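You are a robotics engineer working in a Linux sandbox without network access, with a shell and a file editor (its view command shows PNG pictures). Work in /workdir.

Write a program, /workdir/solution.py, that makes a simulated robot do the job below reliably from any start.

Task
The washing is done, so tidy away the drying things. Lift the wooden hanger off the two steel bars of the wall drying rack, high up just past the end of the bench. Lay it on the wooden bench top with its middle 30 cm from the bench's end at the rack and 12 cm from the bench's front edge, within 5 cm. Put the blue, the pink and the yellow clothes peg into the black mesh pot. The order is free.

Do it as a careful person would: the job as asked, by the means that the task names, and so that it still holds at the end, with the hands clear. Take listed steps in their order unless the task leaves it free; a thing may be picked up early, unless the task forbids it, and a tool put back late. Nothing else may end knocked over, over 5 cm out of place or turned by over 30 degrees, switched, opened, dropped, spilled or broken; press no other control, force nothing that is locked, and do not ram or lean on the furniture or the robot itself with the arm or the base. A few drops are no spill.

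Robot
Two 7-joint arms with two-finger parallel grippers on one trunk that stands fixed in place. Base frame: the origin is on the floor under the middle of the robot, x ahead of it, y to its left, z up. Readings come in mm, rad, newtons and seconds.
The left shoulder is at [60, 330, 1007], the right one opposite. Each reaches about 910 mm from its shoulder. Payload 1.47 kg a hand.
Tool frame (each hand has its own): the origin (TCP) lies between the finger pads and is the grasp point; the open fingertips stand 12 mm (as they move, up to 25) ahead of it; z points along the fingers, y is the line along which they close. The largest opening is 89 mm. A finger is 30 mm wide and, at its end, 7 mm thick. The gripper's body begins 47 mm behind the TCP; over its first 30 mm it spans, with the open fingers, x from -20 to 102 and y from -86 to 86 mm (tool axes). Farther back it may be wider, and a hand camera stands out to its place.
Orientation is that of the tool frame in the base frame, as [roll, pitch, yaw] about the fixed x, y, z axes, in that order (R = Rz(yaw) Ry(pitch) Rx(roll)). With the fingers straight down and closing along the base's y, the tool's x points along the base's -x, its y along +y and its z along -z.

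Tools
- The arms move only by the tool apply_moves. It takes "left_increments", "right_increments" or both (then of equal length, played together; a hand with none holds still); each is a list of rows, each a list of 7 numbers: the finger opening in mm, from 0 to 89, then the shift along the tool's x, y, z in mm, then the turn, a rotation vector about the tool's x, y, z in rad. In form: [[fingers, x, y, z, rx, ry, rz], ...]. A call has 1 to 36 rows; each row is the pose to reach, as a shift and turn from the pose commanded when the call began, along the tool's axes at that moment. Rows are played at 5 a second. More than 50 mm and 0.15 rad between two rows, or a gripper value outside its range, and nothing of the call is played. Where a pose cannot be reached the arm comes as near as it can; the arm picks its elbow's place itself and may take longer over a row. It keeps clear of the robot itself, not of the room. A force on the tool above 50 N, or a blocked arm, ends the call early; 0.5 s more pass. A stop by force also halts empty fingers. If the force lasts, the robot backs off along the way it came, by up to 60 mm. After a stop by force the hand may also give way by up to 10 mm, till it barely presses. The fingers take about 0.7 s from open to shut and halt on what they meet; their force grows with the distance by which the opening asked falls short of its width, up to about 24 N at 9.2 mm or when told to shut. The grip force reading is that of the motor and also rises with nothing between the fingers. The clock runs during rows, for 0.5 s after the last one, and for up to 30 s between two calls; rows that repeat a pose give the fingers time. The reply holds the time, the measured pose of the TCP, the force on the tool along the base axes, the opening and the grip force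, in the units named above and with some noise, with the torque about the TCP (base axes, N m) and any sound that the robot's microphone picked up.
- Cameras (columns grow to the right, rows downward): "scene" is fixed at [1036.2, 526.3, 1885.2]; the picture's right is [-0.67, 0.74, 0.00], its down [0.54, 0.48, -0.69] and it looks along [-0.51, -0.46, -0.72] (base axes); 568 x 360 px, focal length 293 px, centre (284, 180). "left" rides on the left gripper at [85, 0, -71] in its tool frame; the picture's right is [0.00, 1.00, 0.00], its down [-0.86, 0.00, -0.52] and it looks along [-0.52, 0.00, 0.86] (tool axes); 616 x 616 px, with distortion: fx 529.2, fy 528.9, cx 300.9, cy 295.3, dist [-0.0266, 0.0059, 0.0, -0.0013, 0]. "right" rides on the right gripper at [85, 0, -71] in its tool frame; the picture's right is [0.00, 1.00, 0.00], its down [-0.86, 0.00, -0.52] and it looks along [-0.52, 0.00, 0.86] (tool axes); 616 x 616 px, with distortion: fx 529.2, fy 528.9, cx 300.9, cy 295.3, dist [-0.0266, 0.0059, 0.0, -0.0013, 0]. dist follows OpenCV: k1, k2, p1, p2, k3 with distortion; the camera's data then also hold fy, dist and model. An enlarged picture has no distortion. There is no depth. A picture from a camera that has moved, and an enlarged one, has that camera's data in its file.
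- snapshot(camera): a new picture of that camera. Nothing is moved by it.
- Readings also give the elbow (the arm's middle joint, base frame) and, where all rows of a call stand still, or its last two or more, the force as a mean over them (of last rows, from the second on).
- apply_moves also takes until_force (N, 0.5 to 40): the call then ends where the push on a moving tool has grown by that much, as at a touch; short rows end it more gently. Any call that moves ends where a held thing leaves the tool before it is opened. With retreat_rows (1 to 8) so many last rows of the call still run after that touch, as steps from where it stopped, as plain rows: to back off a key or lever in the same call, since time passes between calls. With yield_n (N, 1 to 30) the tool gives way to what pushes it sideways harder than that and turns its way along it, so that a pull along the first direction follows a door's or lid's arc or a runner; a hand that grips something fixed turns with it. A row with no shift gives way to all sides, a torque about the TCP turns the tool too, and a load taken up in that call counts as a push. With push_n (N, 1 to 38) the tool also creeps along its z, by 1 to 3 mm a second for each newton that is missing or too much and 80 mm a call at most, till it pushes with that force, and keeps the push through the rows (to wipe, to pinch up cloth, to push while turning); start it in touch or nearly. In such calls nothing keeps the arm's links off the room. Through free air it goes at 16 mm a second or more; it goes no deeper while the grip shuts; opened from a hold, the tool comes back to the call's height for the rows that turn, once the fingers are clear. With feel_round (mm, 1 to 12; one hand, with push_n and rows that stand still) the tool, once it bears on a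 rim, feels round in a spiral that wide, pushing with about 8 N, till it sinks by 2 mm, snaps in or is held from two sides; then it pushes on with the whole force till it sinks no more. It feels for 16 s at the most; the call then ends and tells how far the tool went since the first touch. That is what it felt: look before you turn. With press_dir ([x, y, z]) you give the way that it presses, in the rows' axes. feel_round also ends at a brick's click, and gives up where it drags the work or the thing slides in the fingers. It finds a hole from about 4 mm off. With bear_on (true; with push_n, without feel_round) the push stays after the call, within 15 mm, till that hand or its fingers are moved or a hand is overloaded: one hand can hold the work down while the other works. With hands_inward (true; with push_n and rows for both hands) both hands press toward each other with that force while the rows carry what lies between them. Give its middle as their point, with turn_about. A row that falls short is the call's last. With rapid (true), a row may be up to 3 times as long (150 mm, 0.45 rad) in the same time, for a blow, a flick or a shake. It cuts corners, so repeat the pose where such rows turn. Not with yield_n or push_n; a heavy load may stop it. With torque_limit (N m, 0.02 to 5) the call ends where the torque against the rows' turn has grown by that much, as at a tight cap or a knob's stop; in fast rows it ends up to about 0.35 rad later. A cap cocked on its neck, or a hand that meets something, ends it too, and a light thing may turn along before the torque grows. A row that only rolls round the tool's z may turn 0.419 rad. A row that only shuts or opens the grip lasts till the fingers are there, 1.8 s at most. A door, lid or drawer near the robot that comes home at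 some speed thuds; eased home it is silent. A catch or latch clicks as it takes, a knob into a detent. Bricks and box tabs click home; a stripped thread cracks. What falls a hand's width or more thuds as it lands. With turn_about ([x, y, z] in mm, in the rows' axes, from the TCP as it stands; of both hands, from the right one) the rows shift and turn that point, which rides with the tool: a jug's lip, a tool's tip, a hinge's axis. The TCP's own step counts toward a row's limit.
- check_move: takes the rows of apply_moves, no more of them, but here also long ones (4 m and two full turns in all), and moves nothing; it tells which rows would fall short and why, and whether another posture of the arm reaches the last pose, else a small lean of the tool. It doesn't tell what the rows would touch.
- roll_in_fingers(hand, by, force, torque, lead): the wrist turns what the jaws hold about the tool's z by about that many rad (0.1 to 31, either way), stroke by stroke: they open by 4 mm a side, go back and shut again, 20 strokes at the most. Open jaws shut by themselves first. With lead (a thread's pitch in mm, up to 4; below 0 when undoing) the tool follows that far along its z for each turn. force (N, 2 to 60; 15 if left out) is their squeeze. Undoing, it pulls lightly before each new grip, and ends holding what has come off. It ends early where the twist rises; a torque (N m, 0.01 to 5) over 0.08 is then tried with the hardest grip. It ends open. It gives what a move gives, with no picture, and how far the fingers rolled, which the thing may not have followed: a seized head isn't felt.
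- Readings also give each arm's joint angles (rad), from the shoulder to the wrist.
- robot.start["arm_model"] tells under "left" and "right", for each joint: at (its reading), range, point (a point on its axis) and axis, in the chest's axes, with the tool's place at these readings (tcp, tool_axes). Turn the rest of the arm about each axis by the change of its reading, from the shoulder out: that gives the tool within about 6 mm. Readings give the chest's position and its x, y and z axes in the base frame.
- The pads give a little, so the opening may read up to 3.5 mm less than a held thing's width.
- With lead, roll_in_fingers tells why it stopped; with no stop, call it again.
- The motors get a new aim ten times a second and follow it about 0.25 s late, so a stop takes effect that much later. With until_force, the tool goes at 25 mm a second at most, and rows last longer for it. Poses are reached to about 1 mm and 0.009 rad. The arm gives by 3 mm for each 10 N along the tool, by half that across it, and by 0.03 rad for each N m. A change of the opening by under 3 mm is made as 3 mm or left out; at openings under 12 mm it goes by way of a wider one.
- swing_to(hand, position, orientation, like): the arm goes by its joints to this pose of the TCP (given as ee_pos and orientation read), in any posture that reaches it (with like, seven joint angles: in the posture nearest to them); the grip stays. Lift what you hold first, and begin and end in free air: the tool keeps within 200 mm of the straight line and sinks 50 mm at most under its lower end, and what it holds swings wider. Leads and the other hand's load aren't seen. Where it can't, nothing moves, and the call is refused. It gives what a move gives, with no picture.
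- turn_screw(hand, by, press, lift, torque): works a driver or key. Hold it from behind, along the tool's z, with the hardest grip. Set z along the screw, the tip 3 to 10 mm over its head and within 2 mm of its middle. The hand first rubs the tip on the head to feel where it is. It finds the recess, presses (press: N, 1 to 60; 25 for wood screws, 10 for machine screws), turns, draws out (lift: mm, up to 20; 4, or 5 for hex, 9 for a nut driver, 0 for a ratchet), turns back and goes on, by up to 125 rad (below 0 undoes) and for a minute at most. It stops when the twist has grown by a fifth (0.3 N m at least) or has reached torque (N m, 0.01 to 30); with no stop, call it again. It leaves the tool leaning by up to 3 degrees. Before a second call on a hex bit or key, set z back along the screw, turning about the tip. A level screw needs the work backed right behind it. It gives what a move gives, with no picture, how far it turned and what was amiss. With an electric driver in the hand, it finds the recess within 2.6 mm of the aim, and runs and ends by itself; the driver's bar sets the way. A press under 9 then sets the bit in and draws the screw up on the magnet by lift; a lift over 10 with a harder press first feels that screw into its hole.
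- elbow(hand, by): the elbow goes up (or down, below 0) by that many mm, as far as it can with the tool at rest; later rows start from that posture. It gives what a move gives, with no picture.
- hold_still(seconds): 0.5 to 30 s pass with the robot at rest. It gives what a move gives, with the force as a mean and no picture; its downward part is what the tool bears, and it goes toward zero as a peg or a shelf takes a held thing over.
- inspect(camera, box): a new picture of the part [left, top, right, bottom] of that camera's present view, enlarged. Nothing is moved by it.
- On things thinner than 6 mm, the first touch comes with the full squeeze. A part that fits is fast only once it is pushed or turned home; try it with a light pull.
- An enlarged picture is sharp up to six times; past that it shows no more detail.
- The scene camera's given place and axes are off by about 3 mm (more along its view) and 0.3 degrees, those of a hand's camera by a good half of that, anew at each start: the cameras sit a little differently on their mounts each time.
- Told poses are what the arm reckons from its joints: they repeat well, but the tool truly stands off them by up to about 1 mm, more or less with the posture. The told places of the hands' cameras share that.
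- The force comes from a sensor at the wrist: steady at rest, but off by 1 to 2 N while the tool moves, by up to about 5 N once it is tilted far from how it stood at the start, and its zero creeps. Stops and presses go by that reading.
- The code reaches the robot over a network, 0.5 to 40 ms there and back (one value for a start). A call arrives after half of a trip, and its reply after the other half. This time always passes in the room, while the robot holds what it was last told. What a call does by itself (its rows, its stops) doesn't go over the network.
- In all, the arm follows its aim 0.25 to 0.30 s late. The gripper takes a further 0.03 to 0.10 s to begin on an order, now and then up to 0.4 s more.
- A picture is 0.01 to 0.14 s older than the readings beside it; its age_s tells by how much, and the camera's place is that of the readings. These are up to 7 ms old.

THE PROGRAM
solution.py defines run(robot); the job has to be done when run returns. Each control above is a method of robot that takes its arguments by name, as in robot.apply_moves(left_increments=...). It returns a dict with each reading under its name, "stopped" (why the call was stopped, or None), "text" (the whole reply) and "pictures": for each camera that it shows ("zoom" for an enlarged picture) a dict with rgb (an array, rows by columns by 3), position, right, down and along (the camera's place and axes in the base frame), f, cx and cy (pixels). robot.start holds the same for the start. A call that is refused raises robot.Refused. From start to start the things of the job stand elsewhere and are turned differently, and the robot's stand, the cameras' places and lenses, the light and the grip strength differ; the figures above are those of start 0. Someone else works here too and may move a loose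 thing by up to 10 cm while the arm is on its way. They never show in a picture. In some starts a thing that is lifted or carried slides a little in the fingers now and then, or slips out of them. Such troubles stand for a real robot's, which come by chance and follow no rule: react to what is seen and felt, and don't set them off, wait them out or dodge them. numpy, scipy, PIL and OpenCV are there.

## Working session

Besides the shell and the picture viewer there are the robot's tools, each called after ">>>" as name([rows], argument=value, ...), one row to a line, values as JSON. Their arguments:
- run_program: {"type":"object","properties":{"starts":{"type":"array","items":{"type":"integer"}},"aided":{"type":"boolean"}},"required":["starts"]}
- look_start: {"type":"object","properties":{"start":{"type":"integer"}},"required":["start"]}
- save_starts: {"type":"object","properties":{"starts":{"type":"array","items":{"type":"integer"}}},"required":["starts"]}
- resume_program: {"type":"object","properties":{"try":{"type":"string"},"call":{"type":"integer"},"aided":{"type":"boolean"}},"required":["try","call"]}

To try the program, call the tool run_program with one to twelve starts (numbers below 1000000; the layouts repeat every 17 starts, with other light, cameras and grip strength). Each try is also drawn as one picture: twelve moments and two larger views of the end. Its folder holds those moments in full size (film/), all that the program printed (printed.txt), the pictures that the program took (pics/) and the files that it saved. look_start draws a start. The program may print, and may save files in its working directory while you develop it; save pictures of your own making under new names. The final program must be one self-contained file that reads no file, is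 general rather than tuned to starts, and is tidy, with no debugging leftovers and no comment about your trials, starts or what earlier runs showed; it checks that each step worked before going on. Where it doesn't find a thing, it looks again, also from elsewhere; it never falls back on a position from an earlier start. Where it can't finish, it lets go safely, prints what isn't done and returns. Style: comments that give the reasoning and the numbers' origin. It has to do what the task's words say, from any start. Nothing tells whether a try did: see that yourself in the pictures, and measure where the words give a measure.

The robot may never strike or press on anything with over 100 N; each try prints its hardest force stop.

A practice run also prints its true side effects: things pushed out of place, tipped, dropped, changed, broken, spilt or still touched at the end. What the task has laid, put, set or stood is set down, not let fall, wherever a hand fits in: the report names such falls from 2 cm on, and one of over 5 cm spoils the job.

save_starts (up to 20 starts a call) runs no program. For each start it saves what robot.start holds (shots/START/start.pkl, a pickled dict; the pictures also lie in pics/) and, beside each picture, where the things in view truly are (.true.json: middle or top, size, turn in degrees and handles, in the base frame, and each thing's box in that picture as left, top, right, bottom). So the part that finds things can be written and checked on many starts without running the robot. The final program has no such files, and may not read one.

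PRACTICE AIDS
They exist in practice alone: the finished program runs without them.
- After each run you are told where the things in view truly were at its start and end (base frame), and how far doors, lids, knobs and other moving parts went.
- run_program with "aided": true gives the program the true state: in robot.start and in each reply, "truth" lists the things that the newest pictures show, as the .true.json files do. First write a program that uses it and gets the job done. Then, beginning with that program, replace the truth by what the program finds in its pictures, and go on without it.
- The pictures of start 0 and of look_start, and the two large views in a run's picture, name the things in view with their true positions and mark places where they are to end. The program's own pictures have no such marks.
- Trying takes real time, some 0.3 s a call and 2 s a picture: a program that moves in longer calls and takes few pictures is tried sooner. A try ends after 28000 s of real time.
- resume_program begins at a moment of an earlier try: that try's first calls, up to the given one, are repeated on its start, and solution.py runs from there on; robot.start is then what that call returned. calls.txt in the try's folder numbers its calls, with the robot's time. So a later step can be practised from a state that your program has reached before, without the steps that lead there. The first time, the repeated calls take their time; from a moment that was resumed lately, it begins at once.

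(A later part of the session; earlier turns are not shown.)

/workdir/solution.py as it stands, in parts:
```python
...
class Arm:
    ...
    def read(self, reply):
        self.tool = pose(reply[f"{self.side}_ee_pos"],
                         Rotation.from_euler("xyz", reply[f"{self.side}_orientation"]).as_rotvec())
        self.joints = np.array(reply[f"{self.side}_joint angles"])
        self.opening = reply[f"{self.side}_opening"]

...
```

```bash
cd /workdir && sed -n 330,700p solution.py
```

```text
    The pictures are laid on that height and the darkest value of each spot is kept. The top is light
    in all of them. The floor is as light, but the robot's foot and the shadows on the floor pass behind
    the edges as the camera moves, so that each stretch of edge has something dark behind it once."""
    length, count = int(250 / step), int(2 * reach / step)
    ticks = (np.arange(count + length + 2) - 1) * step - reach
    sheet = grid(ticks, ticks, [0]).reshape(len(ticks), len(ticks), 3)
    best = (-1.0, guess)
    for yaw in yaws:
        frame = guess @ pose(turn=(0, 0, yaw))
        dark = np.fmax.reduce([view.sample(view.blueness - view.light, place(frame, sheet)) for view in views])
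        wood = (dark < 1.2).astype(np.float32)          # wood in shade reaches 1, the foot 1.7
        scores = cv2.blur(wood[1:-1, 1:-1], (length, length), anchor=(0, 0))[:count, :count] ** 4
        for jump, size in (((dark[:-2] - dark[2:])[:, 1:-1] * wood[2:, 1:-1], (length, 1)),
                           ((dark[:, :-2] - dark[:, 2:])[1:-1] * wood[1:-1, 2:], (1, length))):
            jump = np.fmax(jump - 0.1, 0)               # the grain jumps by less than that
            scores *= np.sqrt(np.abs(cv2.blur(jump / (jump + 0.2), size, anchor=(0, 0))[:count, :count]))
        i, j = np.unravel_index(scores.argmax(), scores.shape)
        if scores[i, j] > best[0]:
            best = (scores[i, j], frame @ pose((ticks[i + 1], ticks[j + 1], 0)))
    return best


def find_bench(views, guess):
    """The bench frame, if its corner lies within 200 mm and 24 degrees of the guess; else None."""
    frame = bench_corner(views, guess, 200, np.radians(span(24, 1.0)), 3.0)[1]
    score, frame = bench_corner(views, frame, 12, np.radians(span(1.5, 0.25)), 2.0)
    return frame if score > 0.3 else None


def find_pot(view, frame, xs, ys):
    """(score, pose) of the pot, looked for at these shifts from a frame on the bench top."""
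    likeness = view.likeness("pot")
    blurred = cv2.GaussianBlur(likeness, (0, 0), 1.5)
    found = POT_WHOLE.search(view, blurred, frame, grid(xs, ys), [0.0])[1]
    score, found = POT_WHOLE.polish(view, likeness, found, 4, 0)
    return score, POT_MOUTH.polish(view, likeness, found, 3, 0)[1]


def find_peg(view, colour, height, possible):
    """The peg of this colour on the bench, where possible(point) allows; None unless it is in plain view."""
    likeness = view.likeness(colour, glare=True)
    patches = cv2.morphologyEx(((likeness > 0.5) & view.free).astype(np.uint8), cv2.MORPH_CLOSE,
                               np.ones((9, 9), np.uint8))
    _, _, stats, centres = cv2.connectedComponentsWithStats(patches)
    whole = (stats[:, :2] > 0).all(1) & (stats[:, :2] + stats[:, 2:4] < patches.shape[::-1]).all(1)
    sizes = stats[:, 2:4].max(1) * (view.position[2] - height) / view.camera["f"]      # in mm, roughly
    spots = [view.on_level(centres[k], height + PEG_HEIGHT) for k in np.argsort(-stats[:, 4])
             if whole[k] and 15 < sizes[k] < 110]
    for spot in [spot for spot in spots if possible(spot)][:4]:
        matches = []
        # A bar also fits one arm of a V, so it has to fit clearly better than the V does.
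        for pattern, handicap in ((PEG_FLAT, 0), (PEG_ON_ARM, 0.15)):
            found = pattern.search(view, likeness, pose((*spot[:2], height)), grid(span(16, 2), span(16, 2)),
                                   np.radians(np.arange(0, 360, 10)))[1]
            score, found = pattern.polish(view, cv2.GaussianBlur(likeness, (0, 0), 1.2), found, 3, 6)
            matches.append((score - handicap, Peg(found, pattern)))
        score, peg = max(matches, key=lambda match: match[0])
        if score > 0.6:
            return peg
    return None


def find_held_peg(view, colour, peg):
    """A peg between the fingers, where it can only slide along itself. Its middle is in deep shade, so
    it counts as having slid only if both of its ends fit clearly better elsewhere."""
    likeness = cv2.dilate(view.likeness(colour, shade=True), np.ones((1, 21), np.uint8))    # 2 mm to each side
    upper, shifts, scores = peg.pattern.inside, grid(span(20, 1), [0]), []
    for side in (-1, 1):
        end = upper[side * upper[:, 0] > 22]
        if side * place(inverse(peg.pose), view.position)[0] > 30:      # the camera sees this end's lower edge
            end = end * (1, 1, 0)
        scores.append(Pattern(end, end + (8 * side, 0, 0), 0.5).scores(view, likeness, peg.pose, shifts))
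    scores = np.min(scores, axis=0)
    if scores.max() < max(0.3, scores[len(scores) // 2] + 0.3):
        return peg
    return peg._replace(pose=peg.pose @ pose((*shifts[scores.argmax()], 0)))


def colours_in_pot(view, pot):
    """The pegs that show in the pot, seen from straight above. A peg covers some 700 square mm; a
    seventh of that will do, as one may stand upright or lie under another."""
    spots = grid(span(36, 1.5), span(36, 1.5), [20])
    spots = place(pot, spots[np.linalg.norm(spots[:, :2], axis=1) < 36])[None]
    return {colour for colour in COLOURS if np.nansum(view.sample(view.likeness(colour), spots)) * 1.5 ** 2 > 100}


def fit_hanger(views, guess, stiffness, reaches):
    """(share of the visible outline that fits, pose): the outline drawn onto the pictures' edges.

    Edges are looked for within each of the `reaches` in turn. `stiffness` holds the pose to the
    guess: six weights, per mm and per degree, in the hanger's axes."""
    likenesses = [view.likeness("hanger") for view in views]
    change, share = np.zeros(6), 0.0

    def moved(change):
        return guess @ pose(change[:3], np.radians(change[3:]))

    def against_outline(change, eyes, rays, index):
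        """How far outside the outline each ray passes, with the flank rounded to a 3 mm radius."""
        back = inverse(moved(change))
        eyes, rays = place(back, eyes), rays @ back[:3, :3].T
        slopes = rays / rays[:, 2:]
        normals = HANGER_NORMAL[index]
        outside = ((eyes - slopes * eyes[:, 2:] - HANGER_EDGE[index]) * normals).sum(1)
        return outside - 3.0 * (np.hypot(1, (slopes * normals).sum(1)) - 1)

    for reach in reaches:
        offsets = span(reach + 2, 0.5)
        lines = place(moved(change), HANGER_EDGE[:, None] + offsets[:, None] * HANGER_NORMAL[:, None])
        eyes, rays, index, visible = [], [], [], 0
        for view, likeness in zip(views, likenesses):
            values = view.sample(likeness, lines)
            seen = ~np.isnan(values).any(1)
            values = np.nan_to_num(values)
            fall = cv2.blur(values[:, :-4] - values[:, 4:], (3, 1))  # from wood to not wood within 2 mm
            at = (fall * (1 - 0.4 * np.abs(offsets[2:-2]) / reach)).argmax(1)
            good = np.flatnonzero(seen & (fall[np.arange(len(at)), at] > 0.4))
            eyes.append(np.tile(view.position, (len(good), 1)))
            rays.append(lines[good, at[good] + 2] - view.position)
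            index.append(good)
            visible += seen.sum()
        found = np.vstack(eyes), np.vstack(rays), np.concatenate(index)
        if len(found[2]) < 20:                  # too short a stretch would fit in many poses
            return 0.0, guess
        change = least_squares(lambda c: np.r_[against_outline(c, *found), c * stiffness], change,
                               loss="soft_l1", f_scale=max(0.7, reach / 8)).x
        share = (np.abs(against_outline(change, *found)) < 2).sum() / visible
    return share, moved(change)


def find_hanger(view, frame, xs, ys, stiffness, yaws=range(0, 360, 10)):
    """(share that fits, pose) of the hanger, looked for in and then near the frame's plane."""
    likeness = cv2.GaussianBlur(view.likeness("hanger"), (0, 0), 4)
    score, found = HANGER.search(view, likeness, frame, grid(xs, ys), np.radians(yaws))
    if score < 0.35:
        return 0.0, found
    return fit_hanger([view], HANGER.polish(view, likeness, found, 9, 6)[1], stiffness, (16, 12, 8, 4, 3))


# ---------------------------------------------------------------- arms

WRIST_REACH = 642.0         # shoulder to wrist: 649 mm stretched out, less the arm model's error
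LINK_RADIUS = 55.0
ROW_TURN = 0.1              # rad a row, of the 0.15 allowed
ROWS_PER_CALL = 24          # so that a call's rotation vectors stay well short of half a turn
FAST, CARRYING = 36.0, 22.0     # mm a row


def steps_along(curve, step):
    """Poses along curve(0..1), no farther apart than a row may go."""
    rough = [curve(share) for share in np.linspace(0, 1, 9)]
    count = 8 * max(max(np.divide(gap(a, b), (step, ROW_TURN))) for a, b in zip(rough, rough[1:]))
    return [curve(share) for share in np.linspace(0, 1, int(count) + 2)[1:]]


def straight(start, end, step):
    turn = turn_of(inverse(start) @ end)
    return steps_along(lambda share: pose(share * (end - start)[:3, 3]) @ start @ pose(turn=share * turn), step)


def least_motion(jacobian, error):
    return jacobian.T @ np.linalg.solve(jacobian @ jacobian.T + 0.001 * np.eye(6), error)


class Arm:
    """One arm: its latest readings, its kinematics and its moves."""

    def __init__(self, robot, side):
        self.robot, self.side = robot, side
        chest, model = pose(robot.start["chest position"]), robot.start["arm_model"][side]
        chest[:3, :3] = np.transpose(robot.start["chest axes"])
        self.zero = np.array(model["at"])
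        self.limits = np.transpose(model["range"]) + [[0.05], [-0.05]]
        self.points = place(chest, model["point"])
        self.axes = np.array(model["axis"]) @ chest[:3, :3].T
        self.zero_tool = chest @ pose(model["tcp"], Rotation.from_matrix(np.transpose(model["tool_axes"])).as_rotvec())
        self.shoulder = self.points[1] * (1, 1, 0)
        self.read(robot.start)
        self.asked = min(self.opening, 89.0)

    def read(self, reply):
        self.tool = pose(reply[f"{self.side}_ee_pos"],
                         Rotation.from_euler("xyz", reply[f"{self.side}_orientation"]).as_rotvec())
        self.joints = np.array(reply[f"{self.side}_joint angles"])
        self.opening = reply[f"{self.side}_opening"]

    def chain(self, joints):
        """The tool's pose, and each joint's place and axis, at these joint angles."""
        moved, points, axes = np.eye(4), [], []
        for point, axis, angle in zip(self.points, self.axes, joints - self.zero):
            points.append(place(moved, point))
            axes.append(moved[:3, :3] @ axis)
            turn = pose(turn=axis * angle)
            turn[:3, 3] = point - place(turn, point)
            moved = moved @ turn
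        return moved @ self.zero_tool, np.array(points), np.array(axes)

    def follow(self, path, joints):
        """The joint angles along a path, by least joint motion as the robot does it; None if it fails."""
        postures = []
        for target in path:
            for _ in range(30):
                tool, points, axes = self.chain(joints)
                error = np.r_[(target - tool)[:3, 3] / 300, turn_of(target @ inverse(tool))]
                if np.abs(error).max() < 0.003:
                    break
                jacobian = np.vstack([np.cross(axes, tool[:3, 3] - points).T / 300, axes.T])
                change = least_motion(jacobian, error)
                free = (joints + change > self.limits[0]) & (joints + change < self.limits[1])
                if not free.all():
                    change = least_motion(jacobian * free, error)
                joints = np.clip(joints + change * min(1, 0.3 / np.abs(change).max()), *self.limits)
            else:
                return None
            if np.linalg.norm(points[4] - points[1]) > WRIST_REACH:
                return None
            postures.append(joints)
        return postures

    def links(self, joints):
        """Points along the middle of the arm. The forearm stands off the elbow, whose housing is wide."""
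        _, points, axes = self.chain(joints)
        bend = points[4] + axes[4] * ((points[3] - points[4]) @ axes[4])
        lines = ((points[1], points[2]), (points[3] - 45 * axes[3], points[3] + 45 * axes[3]), (points[3], bend),
                 (bend, points[4]), (points[4], points[6]))
        return np.vstack([np.linspace(*line, 9) for line in lines])

    def azimuth(self, point):
        """Direction from the shoulder to a point, in degrees."""
        return np.degrees(np.arctan2(point[1] - self.shoulder[1], point[0] - self.shoulder[0]))

    def polar(self, tool):
        """A pose as seen from the shoulder: azimuth, radius, height, lean (two numbers) and roll.
        The roll is 0 with the camera outward, which is the middle of the wrist's range."""
        azimuth = np.radians(self.azimuth(tool[:3, 3]))
        local = pose(turn=(0, 0, -azimuth)) @ pose(-self.shoulder) @ tool
        axis = np.cross(-UP, local[:3, 2])
        lean = axis * np.arccos(np.clip(-local[2, 2], -1, 1)) / max(np.linalg.norm(axis), 1e-9)
        return np.array([azimuth, local[0, 3], local[2, 3], *lean[:2], heading(pose(turn=-lean) @ local)])

    def from_polar(self, azimuth, radius, height, lean_x=0.0, lean_y=0.0, roll=0.0):
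        return (pose(self.shoulder, (0, 0, azimuth)) @ pose((radius, 0, height), (lean_x, lean_y, 0))
                @ pointing(np.degrees(roll), 0))

    def arc(self, start, joints, end, step):
        """(path, joint angles) round the shoulder from one pose to another; None if there is none.
        The hand rolls through camera-outward, or the short way if the wrist is wound past half a turn."""
        first, last = self.polar(start), self.polar(end)
        windings = (0, -np.sign(first[5])) if abs(first[5]) > 2.5 else (0,)
        for winding in sorted(windings, key=lambda turns: abs(first[5] + 2 * np.pi * turns)):
            begin = first + (0, 0, 0, 0, 0, 2 * np.pi * winding)
            path = steps_along(lambda share: self.from_polar(*(begin + share * (last - begin))), step)
            postures = self.follow(path, joints)
            if postures:
                return path, postures
        return None

    def play(self, path, touch=None):
        """Go along a path. With `touch` (N) it ends on contact, and tells whether there was any."""
        options = {"until_force": touch} if touch else {}
        path = path + path[-1:] * 2                    # the arm comes to rest before anything is read
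        for first in range(0, len(path), ROWS_PER_CALL):
            steps = [inverse(self.tool) @ target for target in path[first:first + ROWS_PER_CALL]]
            rows = [np.r_[self.asked, step[:3, 3], turn_of(step)].tolist() for step in steps]
            reply = self.robot.apply_moves(**{f"{self.side}_increments": rows}, **options)
            self.read(reply)
            stopped = reply["stopped"] or ""
            if "left the tool" in stopped:
                raise Slipped("it slipped out of the fingers")
            if "as was asked" in stopped:
                return True
            if stopped:
                raise Trouble(f"the {self.side} arm was stopped: {stopped}")
            distance, angle = gap(self.tool, path[first + len(rows) - 1])
            if distance > 15 or angle > 0.08:
                raise Trouble(f"the {self.side} arm fell short by {distance:.0f} mm and {angle:.2f} rad")
        return False

    def move(self, target, step=FAST, touch=None):
        return self.play(straight(self.tool, target, step), touch)

    def swing(self, target, like):
        """Go by the joints to a pose, in the posture nearest to these joint angles. The robot does not
        find a way each time; the arm then stays as it is."""
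        angles = Rotation.from_matrix(target[:3, :3]).as_euler("xyz")
        for _ in range(5):
            with suppress(self.robot.Refused):
                reply = self.robot.swing_to(hand=self.side, position=target[:3, 3].tolist(),
                                            orientation=angles.tolist(), like=list(like))
                self.read(reply)
                if reply["stopped"]:
                    raise Trouble(f"the {self.side} arm was stopped: {reply['stopped']}")
                return

    def grip(self, opening):
        """Set the fingers and give them a second to get there."""
        self.asked = float(np.clip(opening, 0, 89))
        self.play([self.tool] * 3)

    def holding(self):
        """Told to shut, yet kept apart. The thinnest thing here, a peg on its side, is 10 mm."""
        return self.asked == 0 and self.opening > 5

    def look(self):
        return View(self.robot.snapshot(camera=self.side)["pictures"][self.side], self.tool, self.opening)


# ---------------------------------------------------------------- the job

TRIES = 6                   # for each thing
TOUCH = 4.0                 # N: twice what the force reading wanders by while the tool moves
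HOVER = 135.0               # over a grip on the bench: fingers and load clear the 98 mm pot
# From 530 mm up the camera covers 600 mm, so each spot along the bench is in two pictures or more.
SURVEY = ((70, 60), (70, 210), (70, 360), (70, 510))
WIDER_SURVEY = ((70, 660), (190, 500), (210, 350), (220, 200), (-30, 130))
# How firmly a fit holds the hanger to its guess: along x, y, z and about them.
FREE = np.array([0.02, 0.02, 0.05, 0.1, 0.1, 0.02])
LYING = np.array([0.02, 0.02, 50, 50, 50, 0.02])

# Joint angles that raise the right hand with the elbow drawn back. Left to itself, the elbow may
# come round on the rack's side.
ELBOW_BACK = (0.3, -0.5, 0.4, 1.0, -0.4, 1.8, 0.4)
ELBOW_UP = (-0.7, -0.2, 0.0, 1.55, 0.0, 1.75, 0.0)      # the left arm where it waits, all in one plane

Grip = namedtuple("Grip", "pose opening")       # the tool's pose in the thing's axes


class Job:
    """What is known of the room, and the steps that change it."""

    def __init__(self, robot):
        self.left, self.right = Arm(robot, "left"), Arm(robot, "right")
        self.failures = (Trouble, robot.Refused)
        self.bench = pose((270, 0, BENCH_HEIGHT), (0, 0, -np.pi / 4))       # only where the search begins
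        self.pot = None
        self.hanger = None
        self.rack_empty = False
        self.pegs = {}          # those on the bench, by colour
        self.potted = set()
        self.begun, self.in_vain = [], []       # tool poses: the grip under way, and those that came to nothing

    # ------------------------------------------------------------ getting about

    def clearance(self, points, ignore=()):
        """Least distance from the points to the furniture and to the things that are known."""
        local = place(inverse(self.bench), points)
        gaps = [("furniture", box_gap(local, *box)) for box in FURNITURE] + [("bench", box_gap(local, *BENCH))]
        gaps += [(colour, box_gap(place(inverse(peg.pose), points), *PEG_BOX)) for colour, peg in self.pegs.items()]
        if self.pot is not None:
            offsets = points - self.pot[:3, 3]
            section = np.column_stack([np.linalg.norm(offsets[:, :2], axis=1), offsets[:, 2]])
            gaps.append(("pot", box_gap(section, (-POT_RADIUS, 0), (POT_RADIUS, POT_HEIGHT))))
        if self.hanger is not None and "hanger" not in ignore:
            gaps.append(("hanger", cdist(points, place(self.hanger, HANGER_POINTS)) - HANGER_THICKNESS / 2))
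        return min(distances.min() for name, distances in gaps if name not in ignore)

    def link_room(self, arm, joints):
        return self.clearance(arm.links(joints)) - LINK_RADIUS

    def room(self, arm, tool, joints, load):
        """The clearance of a whole arm, with the points of what it holds (in tool axes)."""
        return min(self.clearance(place(tool, np.vstack([hand_points(arm.opening), *load]))), self.link_room(arm, joints))

    def in_lane(self, tool):
        """A pose of the right hand, swung round the shoulder to 35 degrees off the rack. There it can
        change height with 100 mm to spare."""
        lane = self.right.azimuth(place(self.bench, RACK_CORNER)) + 35
        return self.right.from_polar(np.radians(lane), *self.right.polar(tool)[1:])

    def route(self, arm, target, load=(), step=FAST):
```

```bash
cd /workdir && sed -n 700,1200p solution.py
```

```text
    def route(self, arm, target, load=(), step=FAST):
        """(path, last joint angles) of a clear way to the target, round the rack if need be; else None."""
        ways = [[target]]
        if arm is self.right:
            leave, enter = self.in_lane(arm.tool), self.in_lane(target)
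            ways += [[leave, target], [leave, enter, target]]
        needed = min(12, self.room(arm, arm.tool, arm.joints, load) - 3)        # it may begin in a tight spot
        for stops in ways:
            path, postures = [arm.tool], [arm.joints]
            for stop in stops:
                leg = arm.arc(path[-1], postures[-1], stop, step)
                if leg is None:
                    break
                path, postures = path + leg[0], postures + leg[1]
            else:
                if all(self.room(arm, *state, load) > needed for state in zip(path, postures)):
                    return path[1:], postures[-1]
        return None

    def reaches(self, arm, first, *further, load=()):
        """Whether the arm gets to the first pose, and from there straight on through the others."""
        way = self.route(arm, first, load)
        if way is None:
            return False
        postures = arm.follow([step for a, b in zip((first, *further), further) for step in straight(a, b, FAST)], way[1])
        return postures is not None and all(self.link_room(arm, joints) > 12 for joints in postures)

    def go(self, arm, target, load=()):
        way = self.route(arm, target, load, CARRYING if load else FAST)
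        if way is None:
            raise Trouble(f"the {arm.side} arm has no clear way")
        arm.play(way[0])

    def waiting_place(self, arm):
        """The left hand waits beside the robot; the right one beneath the rack, its wrist 60 mm clear."""
        return arm.from_polar(0.9, 400, 1200) if arm is self.left else arm.from_polar(0, 370, 1045)

    def park(self, arm):
        if gap(arm.tool, self.waiting_place(arm))[0] > 10:
            self.go(arm, self.waiting_place(arm))

    def unwind(self):
        """Over many moves the left upper arm creeps round its own axis, toward the joints' limits; and
        no path leads out of a fully straight elbow. A move by the joints mends both."""
        arm = self.left
        if abs(arm.joints[2]) > 1.1 or self.route(arm, self.waiting_place(arm)) is None:
            with suppress(Trouble):
                self.park(arm)
            arm.swing(self.waiting_place(arm), ELBOW_UP)

    def withdraw(self, arm):
        """Lift an empty hand clear of the things on the bench."""
        height = BENCH_HEIGHT + HOVER + 25 - arm.tool[2, 3]
        if height > 5:
            arm.move(raised(arm.tool, height))

    def set_down(self, arm, target):
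        """Lower what is held to the target, or until it touches; let go and lift the hand."""
        arm.move(raised(target, -4), touch=TOUCH)
        arm.grip(max(arm.opening + 16, 40))
        arm.move(raised(arm.tool, 35))
        self.withdraw(arm)

    # ------------------------------------------------------------ looking

    def look_down(self, point, height):
        """A picture from straight above a point: square to the bench if the arm can, else from lower
        down. The camera looks 31.2 degrees off the fingers."""
        arm = self.left
        for lower, azimuth in itertools.product((0, 70, 140), (np.degrees(heading(self.bench)), arm.azimuth(point))):
            attitude = pointing(azimuth, 31.2)
            viewpoint = pose(point + (height - lower) * UP - place(attitude, (85, 0, -71))) @ attitude
            if self.reaches(arm, viewpoint):
                self.go(arm, viewpoint)
                return arm.look()
        raise Trouble("a viewpoint is out of reach")

    def sweep(self, spots):
        """Pictures from over these spots of the bench, as far as the arm gets there."""
        views = []
        for spot in spots:
            try:
                views.append(self.look_down(place(self.bench, (*spot, 0)), 530))
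            except self.failures as trouble:
                print(f"One picture fewer: {trouble}.")
        return views

    def measure_bench(self):
        """Find the bench frame; returns the pictures, which also show the things."""
        views = []
        for spots in (SURVEY, ((0, -20), (150, 130), (-60, 280))):
            views += self.sweep(spots)
            found = find_bench(views, self.bench) if views else None
            if found is not None:
                self.bench = found
                return views
        raise Trouble("the bench's corner was not found")

    def on_free_top(self, point):
        """Whether a point is on the strip in front of the press, and neither in the pot nor on the
        hanger, whose gloss can look pink."""
        x, y, _ = place(inverse(self.bench), point)
        in_pot = self.pot is not None and np.linalg.norm((point - self.pot[:3, 3])[:2]) < POT_RADIUS
        on_hanger = self.hanger is not None and cdist([point], place(self.hanger, HANGER_POINTS)).min() < 22
        return -25 < x < 325 and -25 < y < 900 and not in_pot and not on_hanger

    def notice_pot(self, view):
        """Take in the pot if it is in view. A stray match scores about 0.3, the pot about 0.7, and 0.5
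        half hidden; that will do where it is known to stand."""
        score, found = find_pot(view, self.bench, np.arange(16, 310, 4), np.arange(16, 860, 4))
        known = self.pot is not None and gap(self.pot, found)[0] < 8
        if score < (0.38 if known else 0.52):
            return False
        self.pot = found
        return True

    def notice(self, view):
        """Take in the pot and the pegs that a picture shows; returns the colours of those pegs."""
        self.notice_pot(view)
        seen = {colour: find_peg(view, colour, BENCH_HEIGHT, self.on_free_top)
                for colour in COLOURS if colour not in self.potted}
        seen = {colour: peg for colour, peg in seen.items() if peg is not None}
        self.pegs.update(seen)
        return set(seen)

    def notice_hanger(self, views):
        """Take in the hanger if it lies on the bench."""
        level = raised(self.bench, HANGER_THICKNESS / 2)
        share, found = max((find_hanger(view, level, np.arange(0, 330, 12), np.arange(0, 750, 12), LYING)
                            for view in views), key=lambda fit: fit[0], default=(0, None))
        if share > 0.5:
            self.hanger = fit_hanger(views, found, LYING, (6, 4, 3))[1]

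    def look_into_pot(self):
        view = self.look_down(self.pot[:3, 3], 300)
        return colours_in_pot(view, self.pot) if self.notice_pot(view) else set()

    def survey(self, views=None):
        """Find everything on the bench afresh, from further viewpoints while something is missing."""
        self.park(self.right)
        with suppress(*self.failures):          # the viewpoints can mostly be reached without this
            self.withdraw(self.left)
            self.unwind()
        views = views or self.sweep(SURVEY)
        potted, self.potted, self.pegs, self.pot, self.hanger = self.potted, set(), {}, None, None
        for further in (WIDER_SURVEY, ()):
            for view in views:
                self.notice_pot(view)
            self.notice_hanger(views)
            for view in views:
                self.notice(view)
            self.potted = potted - set(self.pegs)
            if self.pot is not None and self.missing_pegs():
                self.potted |= self.look_into_pot() & self.missing_pegs()
            if not (self.pot is None or self.missing_pegs() or self.rack_empty and self.hanger is None):
                break
            views = self.sweep(further)

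    def missing_pegs(self):
        return set(COLOURS) - set(self.pegs) - self.potted

    # ------------------------------------------------------------ gripping

    def choose_grip(self, arm, name, thing, options, lift):
        """The cheapest of the (cost, Grip) options that the arm reaches with room for the hand.
        Little room and much wrist roll add to the cost, and so does having been tried in vain."""
        ranked = []
        for cost, grip in options:
            tool = thing @ grip.pose
            room = min(self.clearance(place(raised(tool, height), hand_points(grip.opening)), (name, "bench"))
                       for height in (0, 15))
            if room > 3:
                in_vain = sum(np.less(gap(tool, earlier), (20, 0.45)).all() for earlier in self.in_vain)
                ranked.append((cost + max(0, 15 - room) / 2 + abs(arm.polar(tool)[5]) + 2 * in_vain, grip))
        for _, grip in sorted(ranked, key=lambda option: option[0]):
            if self.reaches(arm, raised(thing @ grip.pose, lift), thing @ grip.pose):
                self.begun = [thing @ grip.pose]
                return grip
        raise Trouble("no grip on it is within reach and clear of the other things")

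    def close_on(self, arm, target, widths):
        """Go down to the grip and shut the fingers; let go again unless they measure one of the widths."""
        opening = arm.asked
        if arm.move(target, touch=TOUCH) and gap(arm.tool, target)[0] > 3:
            arm.move(raised(arm.tool, 35))
            raise Trouble("the hand touched something on its way down")
        arm.grip(0)
        width = arm.opening
        if not widths[0] < width < widths[1]:
            arm.grip(opening)
            arm.move(raised(arm.tool, 35))
            raise Trouble(f"the fingers shut to {width:.0f} mm")
        self.begun = []

    @contextmanager
    def carrying(self, arm, load, lift, step):
        """Lift what was just gripped. If a step then fails, it is set back where it was taken from."""
        taken_at = arm.tool
        try:
            arm.move(raised(taken_at, lift), step)
            yield
        except self.failures:
            if arm.holding():
                self.go(arm, raised(taken_at, lift), [load])
                self.set_down(arm, taken_at)
            elif gap(arm.tool, taken_at)[0] < lift:     # lost while lifting: get clear of it
                arm.move(raised(taken_at, lift))
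            raise

    def let_go(self, arm):
        """The last resort for a thing that could not be set back is the bench top beneath the hand."""
        if not self.on_free_top(arm.tool[:3, 3]):
            raise Trouble(f"the {arm.side} hand keeps its load, as there is nothing beneath to set it on")
        self.set_down(arm, raised(arm.tool, BENCH_HEIGHT + fingertip(arm.opening) - arm.tool[2, 3]))

    # ------------------------------------------------------------ pegs

    @staticmethod
    def peg_grips():
        """Across the V at its middle, the tips 2 mm over the bench. Upright is best. Leaning along
        the peg adds reach; a grip askew turns the peg as it shuts; a sideways lean lifts one pad.
        A slight lean toward the handles is left out: the pads' lower edges would ride up on the V."""
        ends_and_leans = ((0, 0), (0, 42), (0, 56), (180, 0), (180, 14), (180, 28), (180, 42), (180, 56))
        return [(lean / 15 + abs(askew) / 6 + abs(sideways) / 1.5,
                 Grip(raised(pinch(end + askew, lean, sideways, 3), 5), 44 + 0.7 * abs(askew)))
                for end, lean in ends_and_leans for askew, sideways in grid(span(48, 12), span(6, 6))]

    def pick_peg(self, colour):
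        """Look from high and from close by, beginning anew if the peg has moved; grip and lift it.
        Returns the peg in the tool's axes."""
        arm = self.left
        for _ in range(4):
            grip = self.choose_grip(arm, colour, self.pegs[colour].pose, self.peg_grips(), HOVER)
            arm.asked = grip.opening
            target = self.pegs[colour].pose @ grip.pose
            self.go(arm, raised(target, HOVER))
            for height in (HOVER, 40):
                if height < HOVER and arm.move(raised(target, height), touch=TOUCH):
                    raise Trouble("the hand touched something on its way down")
                if colour not in self.notice(arm.look()):
                    raise Trouble("it is no longer where it was seen")
                planned, target = target, self.pegs[colour].pose @ grip.pose
                distance, angle = gap(planned, target)
                room = self.clearance(place(target, hand_points(grip.opening)), (colour, "bench"))
                if distance > 8 or angle > 0.15 or room < 1:
                    self.withdraw(arm)
                    break
            else:
                arm.move(raised(target, 15), touch=TOUCH)
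                self.close_on(arm, target, (5, 32))
                return self.as_held(self.pegs[colour])
        raise Trouble("it keeps changing its place")

    def as_held(self, peg):
        """A peg just gripped, in the tool's axes: the pads have centred it and turned it their way."""
        across = (inverse(peg.pose) @ self.left.tool)[:2, 1]
        held = inverse(self.left.tool) @ peg.pose @ pose(turn=(0, 0, -np.arctan(across[0] / across[1])))
        return peg._replace(pose=pose((0, -held[1, 3], 0)) @ held)

    def peg_in_hand(self, view, colour, peg):
        """The held peg, in the tool's axes, as the picture shows it; it may have slid."""
        arm = self.left
        if not arm.holding():
            raise Slipped("it slipped out of the fingers")
        found = find_held_peg(view, colour, peg._replace(pose=arm.tool @ peg.pose))
        return found._replace(pose=inverse(arm.tool) @ found.pose)

    def in_pot(self, load, lean):
        """(tool pose, depth) with the load and the fingers as deep in the pot as they fit, opened too.
        The mouth is 36 mm in radius and a peg alone takes 32; the rest is kept for errors."""
        attitude = pointing(self.left.azimuth(self.pot[:3, 3]), lean)
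        load, hand = place(attitude, load), place(attitude, hand_points(self.release_opening()))
        lowest = min(load[:, 2].min(), hand[:, 2].min())
        for depth in range(44, 0, -2):
            inside = np.vstack([load, hand[hand[:, 2] < lowest + depth + 3]])
            centre, radius = cv2.minEnclosingCircle(inside[:, :2].astype(np.float32))
            if radius < 32.5:
                break
        return pose(self.pot[:3, 3] + (-centre[0], -centre[1], POT_HEIGHT - depth - lowest)) @ attitude, depth

    def release_opening(self):
        """Wide enough for a peg's handles, 28 mm, to pass."""
        return max(self.left.opening + 8, 32)

    def drop_in_pot(self, colour, peg):
        """Centre the peg over the pot by pictures that show both, lower it in and let go."""
        arm = self.left

        def over(target, height):
            """Higher up and, if the hand leans, also farther back, so that the peg does not hide the pot."""
            return pose(-(height + 20) * target[:3, 2] * (1.2, 1.2, 0)) @ raised(target, height)

        for _ in range(4):
            for lean in range(0, 61, 10):               # a lean only where an upright hand does not reach
                target, depth = self.in_pot(peg.skin(), lean)
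                if self.reaches(arm, over(target, depth + 70), raised(target, depth + 8), target, load=[peg.skin()]):
                    break
            else:
                raise Trouble("the pot is out of reach")
            hover = over(target, depth + 70)
            self.go(arm, hover, [peg.skin()])
            for height in (70, 25):
                if height < 70:
                    arm.move(over(target, depth + height), CARRYING)
                view = arm.look()
                peg = self.peg_in_hand(view, colour, peg)
                if not self.notice_pot(view):
                    self.search_pot()
                    break
                planned, (target, depth) = target, self.in_pot(peg.skin(), lean)
                if np.linalg.norm((target - planned)[:2, 3]) > 8:
                    break
            else:
                arm.move(raised(target, depth + 8), CARRYING)
                if arm.move(target, touch=TOUCH - 1):
                    arm.move(raised(arm.tool, 3))
                arm.grip(self.release_opening())
                arm.move(raised(target, depth + 8), CARRYING)
                arm.move(hover)
                return
        raise Trouble("the pot keeps changing its place")

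    def search_pot(self):
        """Look for the pot from higher up, the peg still in hand."""
        last = self.pot[:3, 3]
        for point in (last, *place(self.bench, [(120, y, 0) for y in (550, 350, 150)])):
            if self.notice_pot(self.look_down(point, 450)):
                return
        raise Trouble("the pot was not found")

    def put_away(self, colour):
        peg = self.pick_peg(colour)
        del self.pegs[colour]
        with self.carrying(self.left, peg.skin(), HOVER, CARRYING):
            self.drop_in_pot(colour, peg)
        if colour not in self.look_into_pot():
            raise Trouble("it does not show in the pot")
        self.potted.add(colour)

    # ------------------------------------------------------------ hanger

    @staticmethod
    def hanger_grips(best_lean, depth):
        """Across one arm of the bow, 62 mm from the middle, where it runs at 27 degrees. From there
        outward its flanks are parallel, so the pads bear along a line and it cannot swivel."""
        return [(abs(lean - best_lean) / 8,
                 Grip(pose((62 * side, -13.5, 0)) @ pinch(90 + 63 * side, lean, 0, depth), 54))
                for side, lean in grid((-1, 1), (0, 15, 30, 40, 47, 54, 61))]

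    def look_on_rack(self):
        """Find the hanger from in front of the near bar, and from further along it if need be."""
        arm = self.right
        viewpoints = {along: self.bench @ pose(RACK_MIDDLE + (-150, along - 15, 95)) @ pointing(13, 60)
                      for along in (0, -90, 50, -180)}
        self.go(arm, self.in_lane(arm.tool))
        arm.swing(self.in_lane(viewpoints[0]), ELBOW_BACK)
        for along, viewpoint in viewpoints.items():
            if not self.reaches(arm, viewpoint):
                continue
            self.go(arm, viewpoint)
            view = arm.look()
            share, found = find_hanger(view, self.bench @ pose(RACK_MIDDLE + (0, along, 0)),
                                       span(104, 8), span(136, 8), FREE)
            if share > 0.6:
                self.hanger = found
                return [view]
        self.rack_empty = True
        raise Trouble("it is not on the rack")

    def pick_hanger(self, arm, views, options, lift, stiffness):
        """Look again from over the grip, beginning anew if the hanger has moved, and grip it.
        Returns the hanger's pose in the tool's axes."""
        for _ in range(4):
            grip = self.choose_grip(arm, "hanger", self.hanger, options, lift)
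            arm.asked = grip.opening
            planned = self.hanger @ grip.pose
            self.go(arm, raised(planned, lift))
            view = arm.look()
            share, found = find_hanger(view, self.hanger, span(112, 8), span(112, 8), stiffness, span(40, 8))
            if share < 0.6:
                raise Trouble("it is no longer where it was seen")
            if gap(planned, found @ grip.pose)[0] > 8:
                self.hanger, views = found, []
                continue
            self.hanger = fit_hanger(views + [view], found, stiffness, (6, 4, 3))[1]
            target = self.hanger @ grip.pose
            arm.move(raised(target, 25), touch=TOUCH)
            self.close_on(arm, target, (20, 38))
            return inverse(arm.tool) @ self.hanger
        raise Trouble("it keeps changing its place")

    def hanger_in_hand(self, arm, held):
        """The hanger's pose in the tool's axes, as a picture shows it; it may have sagged in the fingers."""
        view = arm.look()
        if not arm.holding():
            raise Slipped("it slipped out of the fingers")
        for sag in (0, 0.15, 0.3, 0.5, 0.75):
            share, found = fit_hanger([view], arm.tool @ pose(turn=(0, -sag, 0)) @ held, 3 * FREE, (14, 8, 4, 3))
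            if share > (0.8 if sag else 0.6):
                return inverse(arm.tool) @ found
        return held

    def laying_pose(self, arm, held):
        """The tool's pose that lays the hanger level and near its goal, clear of the pot, the press and
        the bench's edges. It stays within 25 of the 50 mm allowed, and along the edge if it can."""
        load, hand = place(held, HANGER_POINTS), hand_points(54)
        ranked = []
        for x, y, yaw in grid(span(24, 8), span(24, 8), np.arange(0, 360, 6)):
            askew, shift = abs(yaw % 180 - 90), np.hypot(x, y)
            if shift < 26 and askew < 50:
                lying = pose((*(HANGER_GOAL + (x, y)), HANGER_THICKNESS / 2), (0, 0, np.radians(yaw)))
                tool = self.bench @ lying @ inverse(held)
                tool = raised(tool, max(0, BENCH_HEIGHT - place(tool, hand)[:, 2].min()))
                room = self.clearance(place(tool, np.vstack([load, hand[::3]])), ("bench",))
                overhang = max(0, 10 - place(lying, HANGER_POINTS)[:, :2].min())
                if room > 5:
                    cost = shift / 8 + askew / 10 + overhang / 8 + max(0, 25 - room) / 3 + abs(arm.polar(tool)[5])
                    ranked.append((cost, tool))
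        for _, tool in sorted(ranked, key=lambda option: option[0])[:200:4]:
            if self.reaches(arm, raised(tool, HOVER), tool, load=[load]):
                return tool
        raise Trouble("there is no clear way to lay it at its place")

    def lay_hanger(self, arm, held):
        """Carry the hanger over its goal, look at it and at the pot again, and lay it down; returns its pose."""
        held = self.hanger_in_hand(arm, held)
        self.go(arm, raised(self.laying_pose(arm, held), HOVER), [place(held, HANGER_POINTS)])
        self.notice_pot(arm.look())
        held = self.hanger_in_hand(arm, held)
        target = self.laying_pose(arm, held)
        self.go(arm, raised(target, HOVER), [place(held, HANGER_POINTS)])
        self.set_down(arm, target)
        self.rack_empty = True
        return target @ held

    def move_hanger(self):
        """Fetch the hanger from the rack with the right hand, or shift it on the bench with the left."""
        if self.hanger is None:
            # The rack is high: only a leaning hand reaches it, and lifts by no more than 40 mm. The
            # pads can pass under the bow there, which makes the grip safer.
            arm, lift = self.right, 40
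            self.park(self.left)
            held = self.pick_hanger(arm, self.look_on_rack(), self.hanger_grips(47, 12), lift, FREE)
        else:
            # On the bench the tips go to within 1 mm of the top, as the flanks are rounded.
            arm, lift = self.left, HOVER
            held = self.pick_hanger(arm, [], self.hanger_grips(0, 4.5), lift, LYING)
        last_place, self.hanger = self.hanger, None     # in the hand it is no obstacle
        try:
            with self.carrying(arm, place(held, HANGER_POINTS), lift, 8):
                last_place = self.lay_hanger(arm, held)
        finally:
            self.hanger = last_place

    def hanger_miss(self):
        """How far the hanger's middle is from its goal."""
        if self.hanger is None:
            return np.inf
        return np.linalg.norm(place(inverse(self.bench), self.hanger[:3, 3]) - (*HANGER_GOAL, 0))

    # ------------------------------------------------------------ the whole

    def work(self):
        self.survey(self.measure_bench())
        tries = Counter()
        while True:
            due = [colour for colour in self.pegs if self.pot is not None and tries[colour] < TRIES]
            # 15 of the 50 mm are kept back for the errors in measuring the bench and the hanger.
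            if not due and self.hanger_miss() > HANGER_TOLERANCE - 15 and tries["hanger"] < TRIES:
                due = ["hanger"]
            if not due:
                return
            thing = min(due, key=tries.__getitem__)
            tries[thing] += 1
            try:
                if thing != "hanger":
                    self.put_away(thing)
                    continue
                self.move_hanger()
            except self.failures as trouble:
                print(f"The {thing}{'' if thing == 'hanger' else ' peg'}: {trouble}.")
                self.begun, self.in_vain = [], self.in_vain + self.begun
                for arm in filter(Arm.holding, (self.left, self.right)):
                    self.let_go(arm)
            self.survey()

    def report(self):
        undone = [f"the {colour} peg is not in the pot" for colour in COLOURS if colour not in self.potted]
        if self.hanger_miss() > HANGER_TOLERANCE:
            undone.append("the hanger does not lie at its place")
        print("Not done: " + "; ".join(undone) + "." if undone else
              f"Done: the pegs are in the pot, and the hanger lies {self.hanger_miss():.0f} mm from its goal.")


def run(robot):
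    job = Job(robot)
    try:
        job.work()
    except job.failures as trouble:
        print(f"Stopped: {trouble}.")
    job.report()
```

View /workdir/runs/016_start3015/film.png

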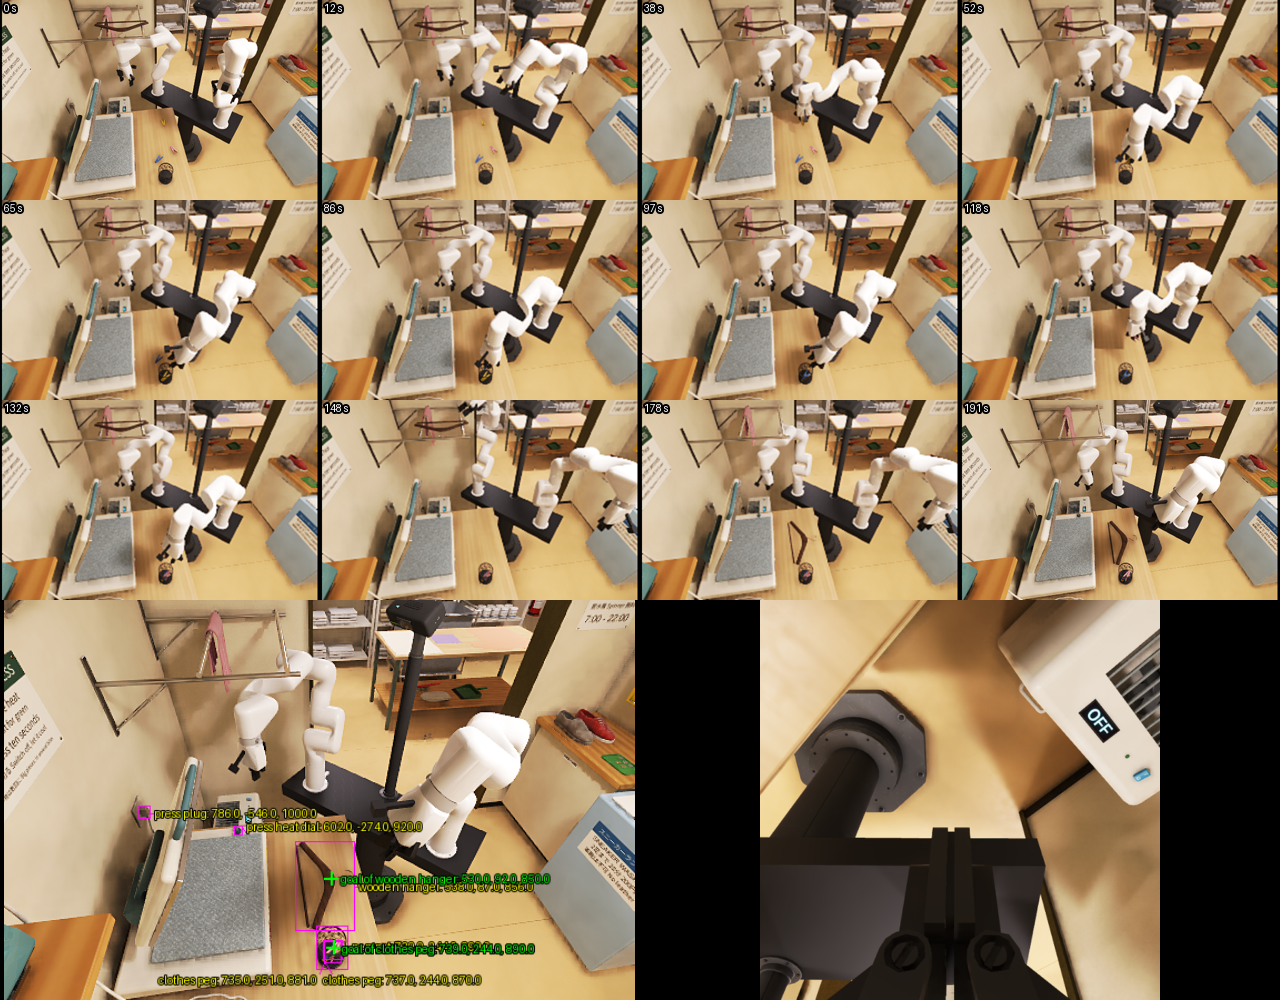

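```bash
cd /workdir && grep -h "stopped" runs/016_start3015/log.txt | cut -c100-600; ls runs/016_start3015/pics | tail -20
```

```text
1, 0.504, -1.845] stopped in row 3 (right hand): the held thing left the tool; the commanded pose is now the
089_left.json
089_left.png
096_right.json
096_right.png
098_right.json
098_right.png
104_right.json
104_right.png
108_right.json
108_right.png
109_right.json
109_right.png
116_left.json
116_left.png
118_left.json
118_left.png
121_left.json
121_left.png
123_left.json
123_left.png
```

```bash
cd /workdir && python3 -m pyflakes solution.py 2>&1 | head; awk 'length>120{print FILENAME": "FNR": "length}' solution.py; grep -n -i -E "start [0-9]|trial|earlier run|debug|todo|open\(|pickle|truth" solution.py; python3 - <<'E'
import ast,re
src=open('/workdir/solution.py').read()
t=ast.parse(src)
names=[]
for n in ast.walk(t):
    if isinstance(n,(ast.FunctionDef,ast.ClassDef)): names.append(n.name)
for n in t.body:
    if isinstance(n,ast.Assign):
        for x in ast.walk(n):
            if isinstance(x,ast.Name) and isinstance(x.ctx,ast.Store): names.append(x.id)
    if isinstance(n,(ast.Import,ast.ImportFrom)):
        names+= [(a.asname or a.name) for a in n.names]
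for n in sorted(set(names)):
    if len(re.findall(r'\b'+re.escape(n)+r'\b',src))<2: print('unused',n)
E
```

```text
python3.13: No module named pyflakes
solution.py: 284: 124
solution.py: 692: 122
solution.py: 724: 122
unused run
```

>>> run_program(starts=[3015])

```text
start 3015: the program ran to its end; ended at 201 s after 101 calls; force stops 0; side effects: none; picture: runs/017_start3015/film.png
truly, at the start (base frame, mm): clothes peg middle [675.0, 145.0, 855.0], turned 177.0 degrees; pen pot middle [739.0, 244.0, 899.0], turned -8.0 degrees; clothes peg middle [564.0, 183.0, 855.0], turned 67.0 degrees; clothes peg middle [423.0, 1.0, 855.0], turned -137.0 degrees; wooden hanger middle [361.0, -381.0, 1444.0], turned -45.0 degrees; folding bench right end top [541.0, 95.0, 850.0], turned -135.0 degrees; press heat dial middle [602.0, -274.0, 920.0], turned to 0.0 degrees (shut 0.0, open 210.0); press plug middle [786.0, -546.0, 1000.0], turned -135.0 degrees; press cord middle [759.0, -516.0, 883.0]
truly, at the end (base frame, mm): clothes peg middle [740.0, 242.0, 870.0], turned -112.0 degrees; pen pot middle [739.0, 244.0, 899.0], turned -8.0 degrees; clothes peg middle [739.0, 241.0, 881.0], turned 5.0 degrees; clothes peg middle [737.0, 239.0, 859.0], turned 160.0 degrees; wooden hanger middle [539.0, 91.0, 856.0], turned 45.0 degrees; folding bench right end top [541.0, 95.0, 850.0], turned -135.0 degrees; press heat dial middle [602.0, -274.0, 920.0], turned to 0.0 degrees (shut 0.0, open 210.0); press plug middle [786.0, -546.0, 1000.0], turned -135.0 degrees
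truly, parts that move: press heat dial turns from 0 (shut) to 210 (open) degrees: 0 at the start, 0 to 0 on the way, 0 at the end; press head turns from 0 (shut) to 62 (open) degrees: 61.9 at the start, 61.9 to 61.9 on the way, 61.9 at the end; brushes drawer slides from 0 (shut) to 336 (open) mm: 0 at the start, 0 to 0 on the way, 0 at the end
Done: the pegs are in the pot, and the hanger lies 8 mm from its goal.
```

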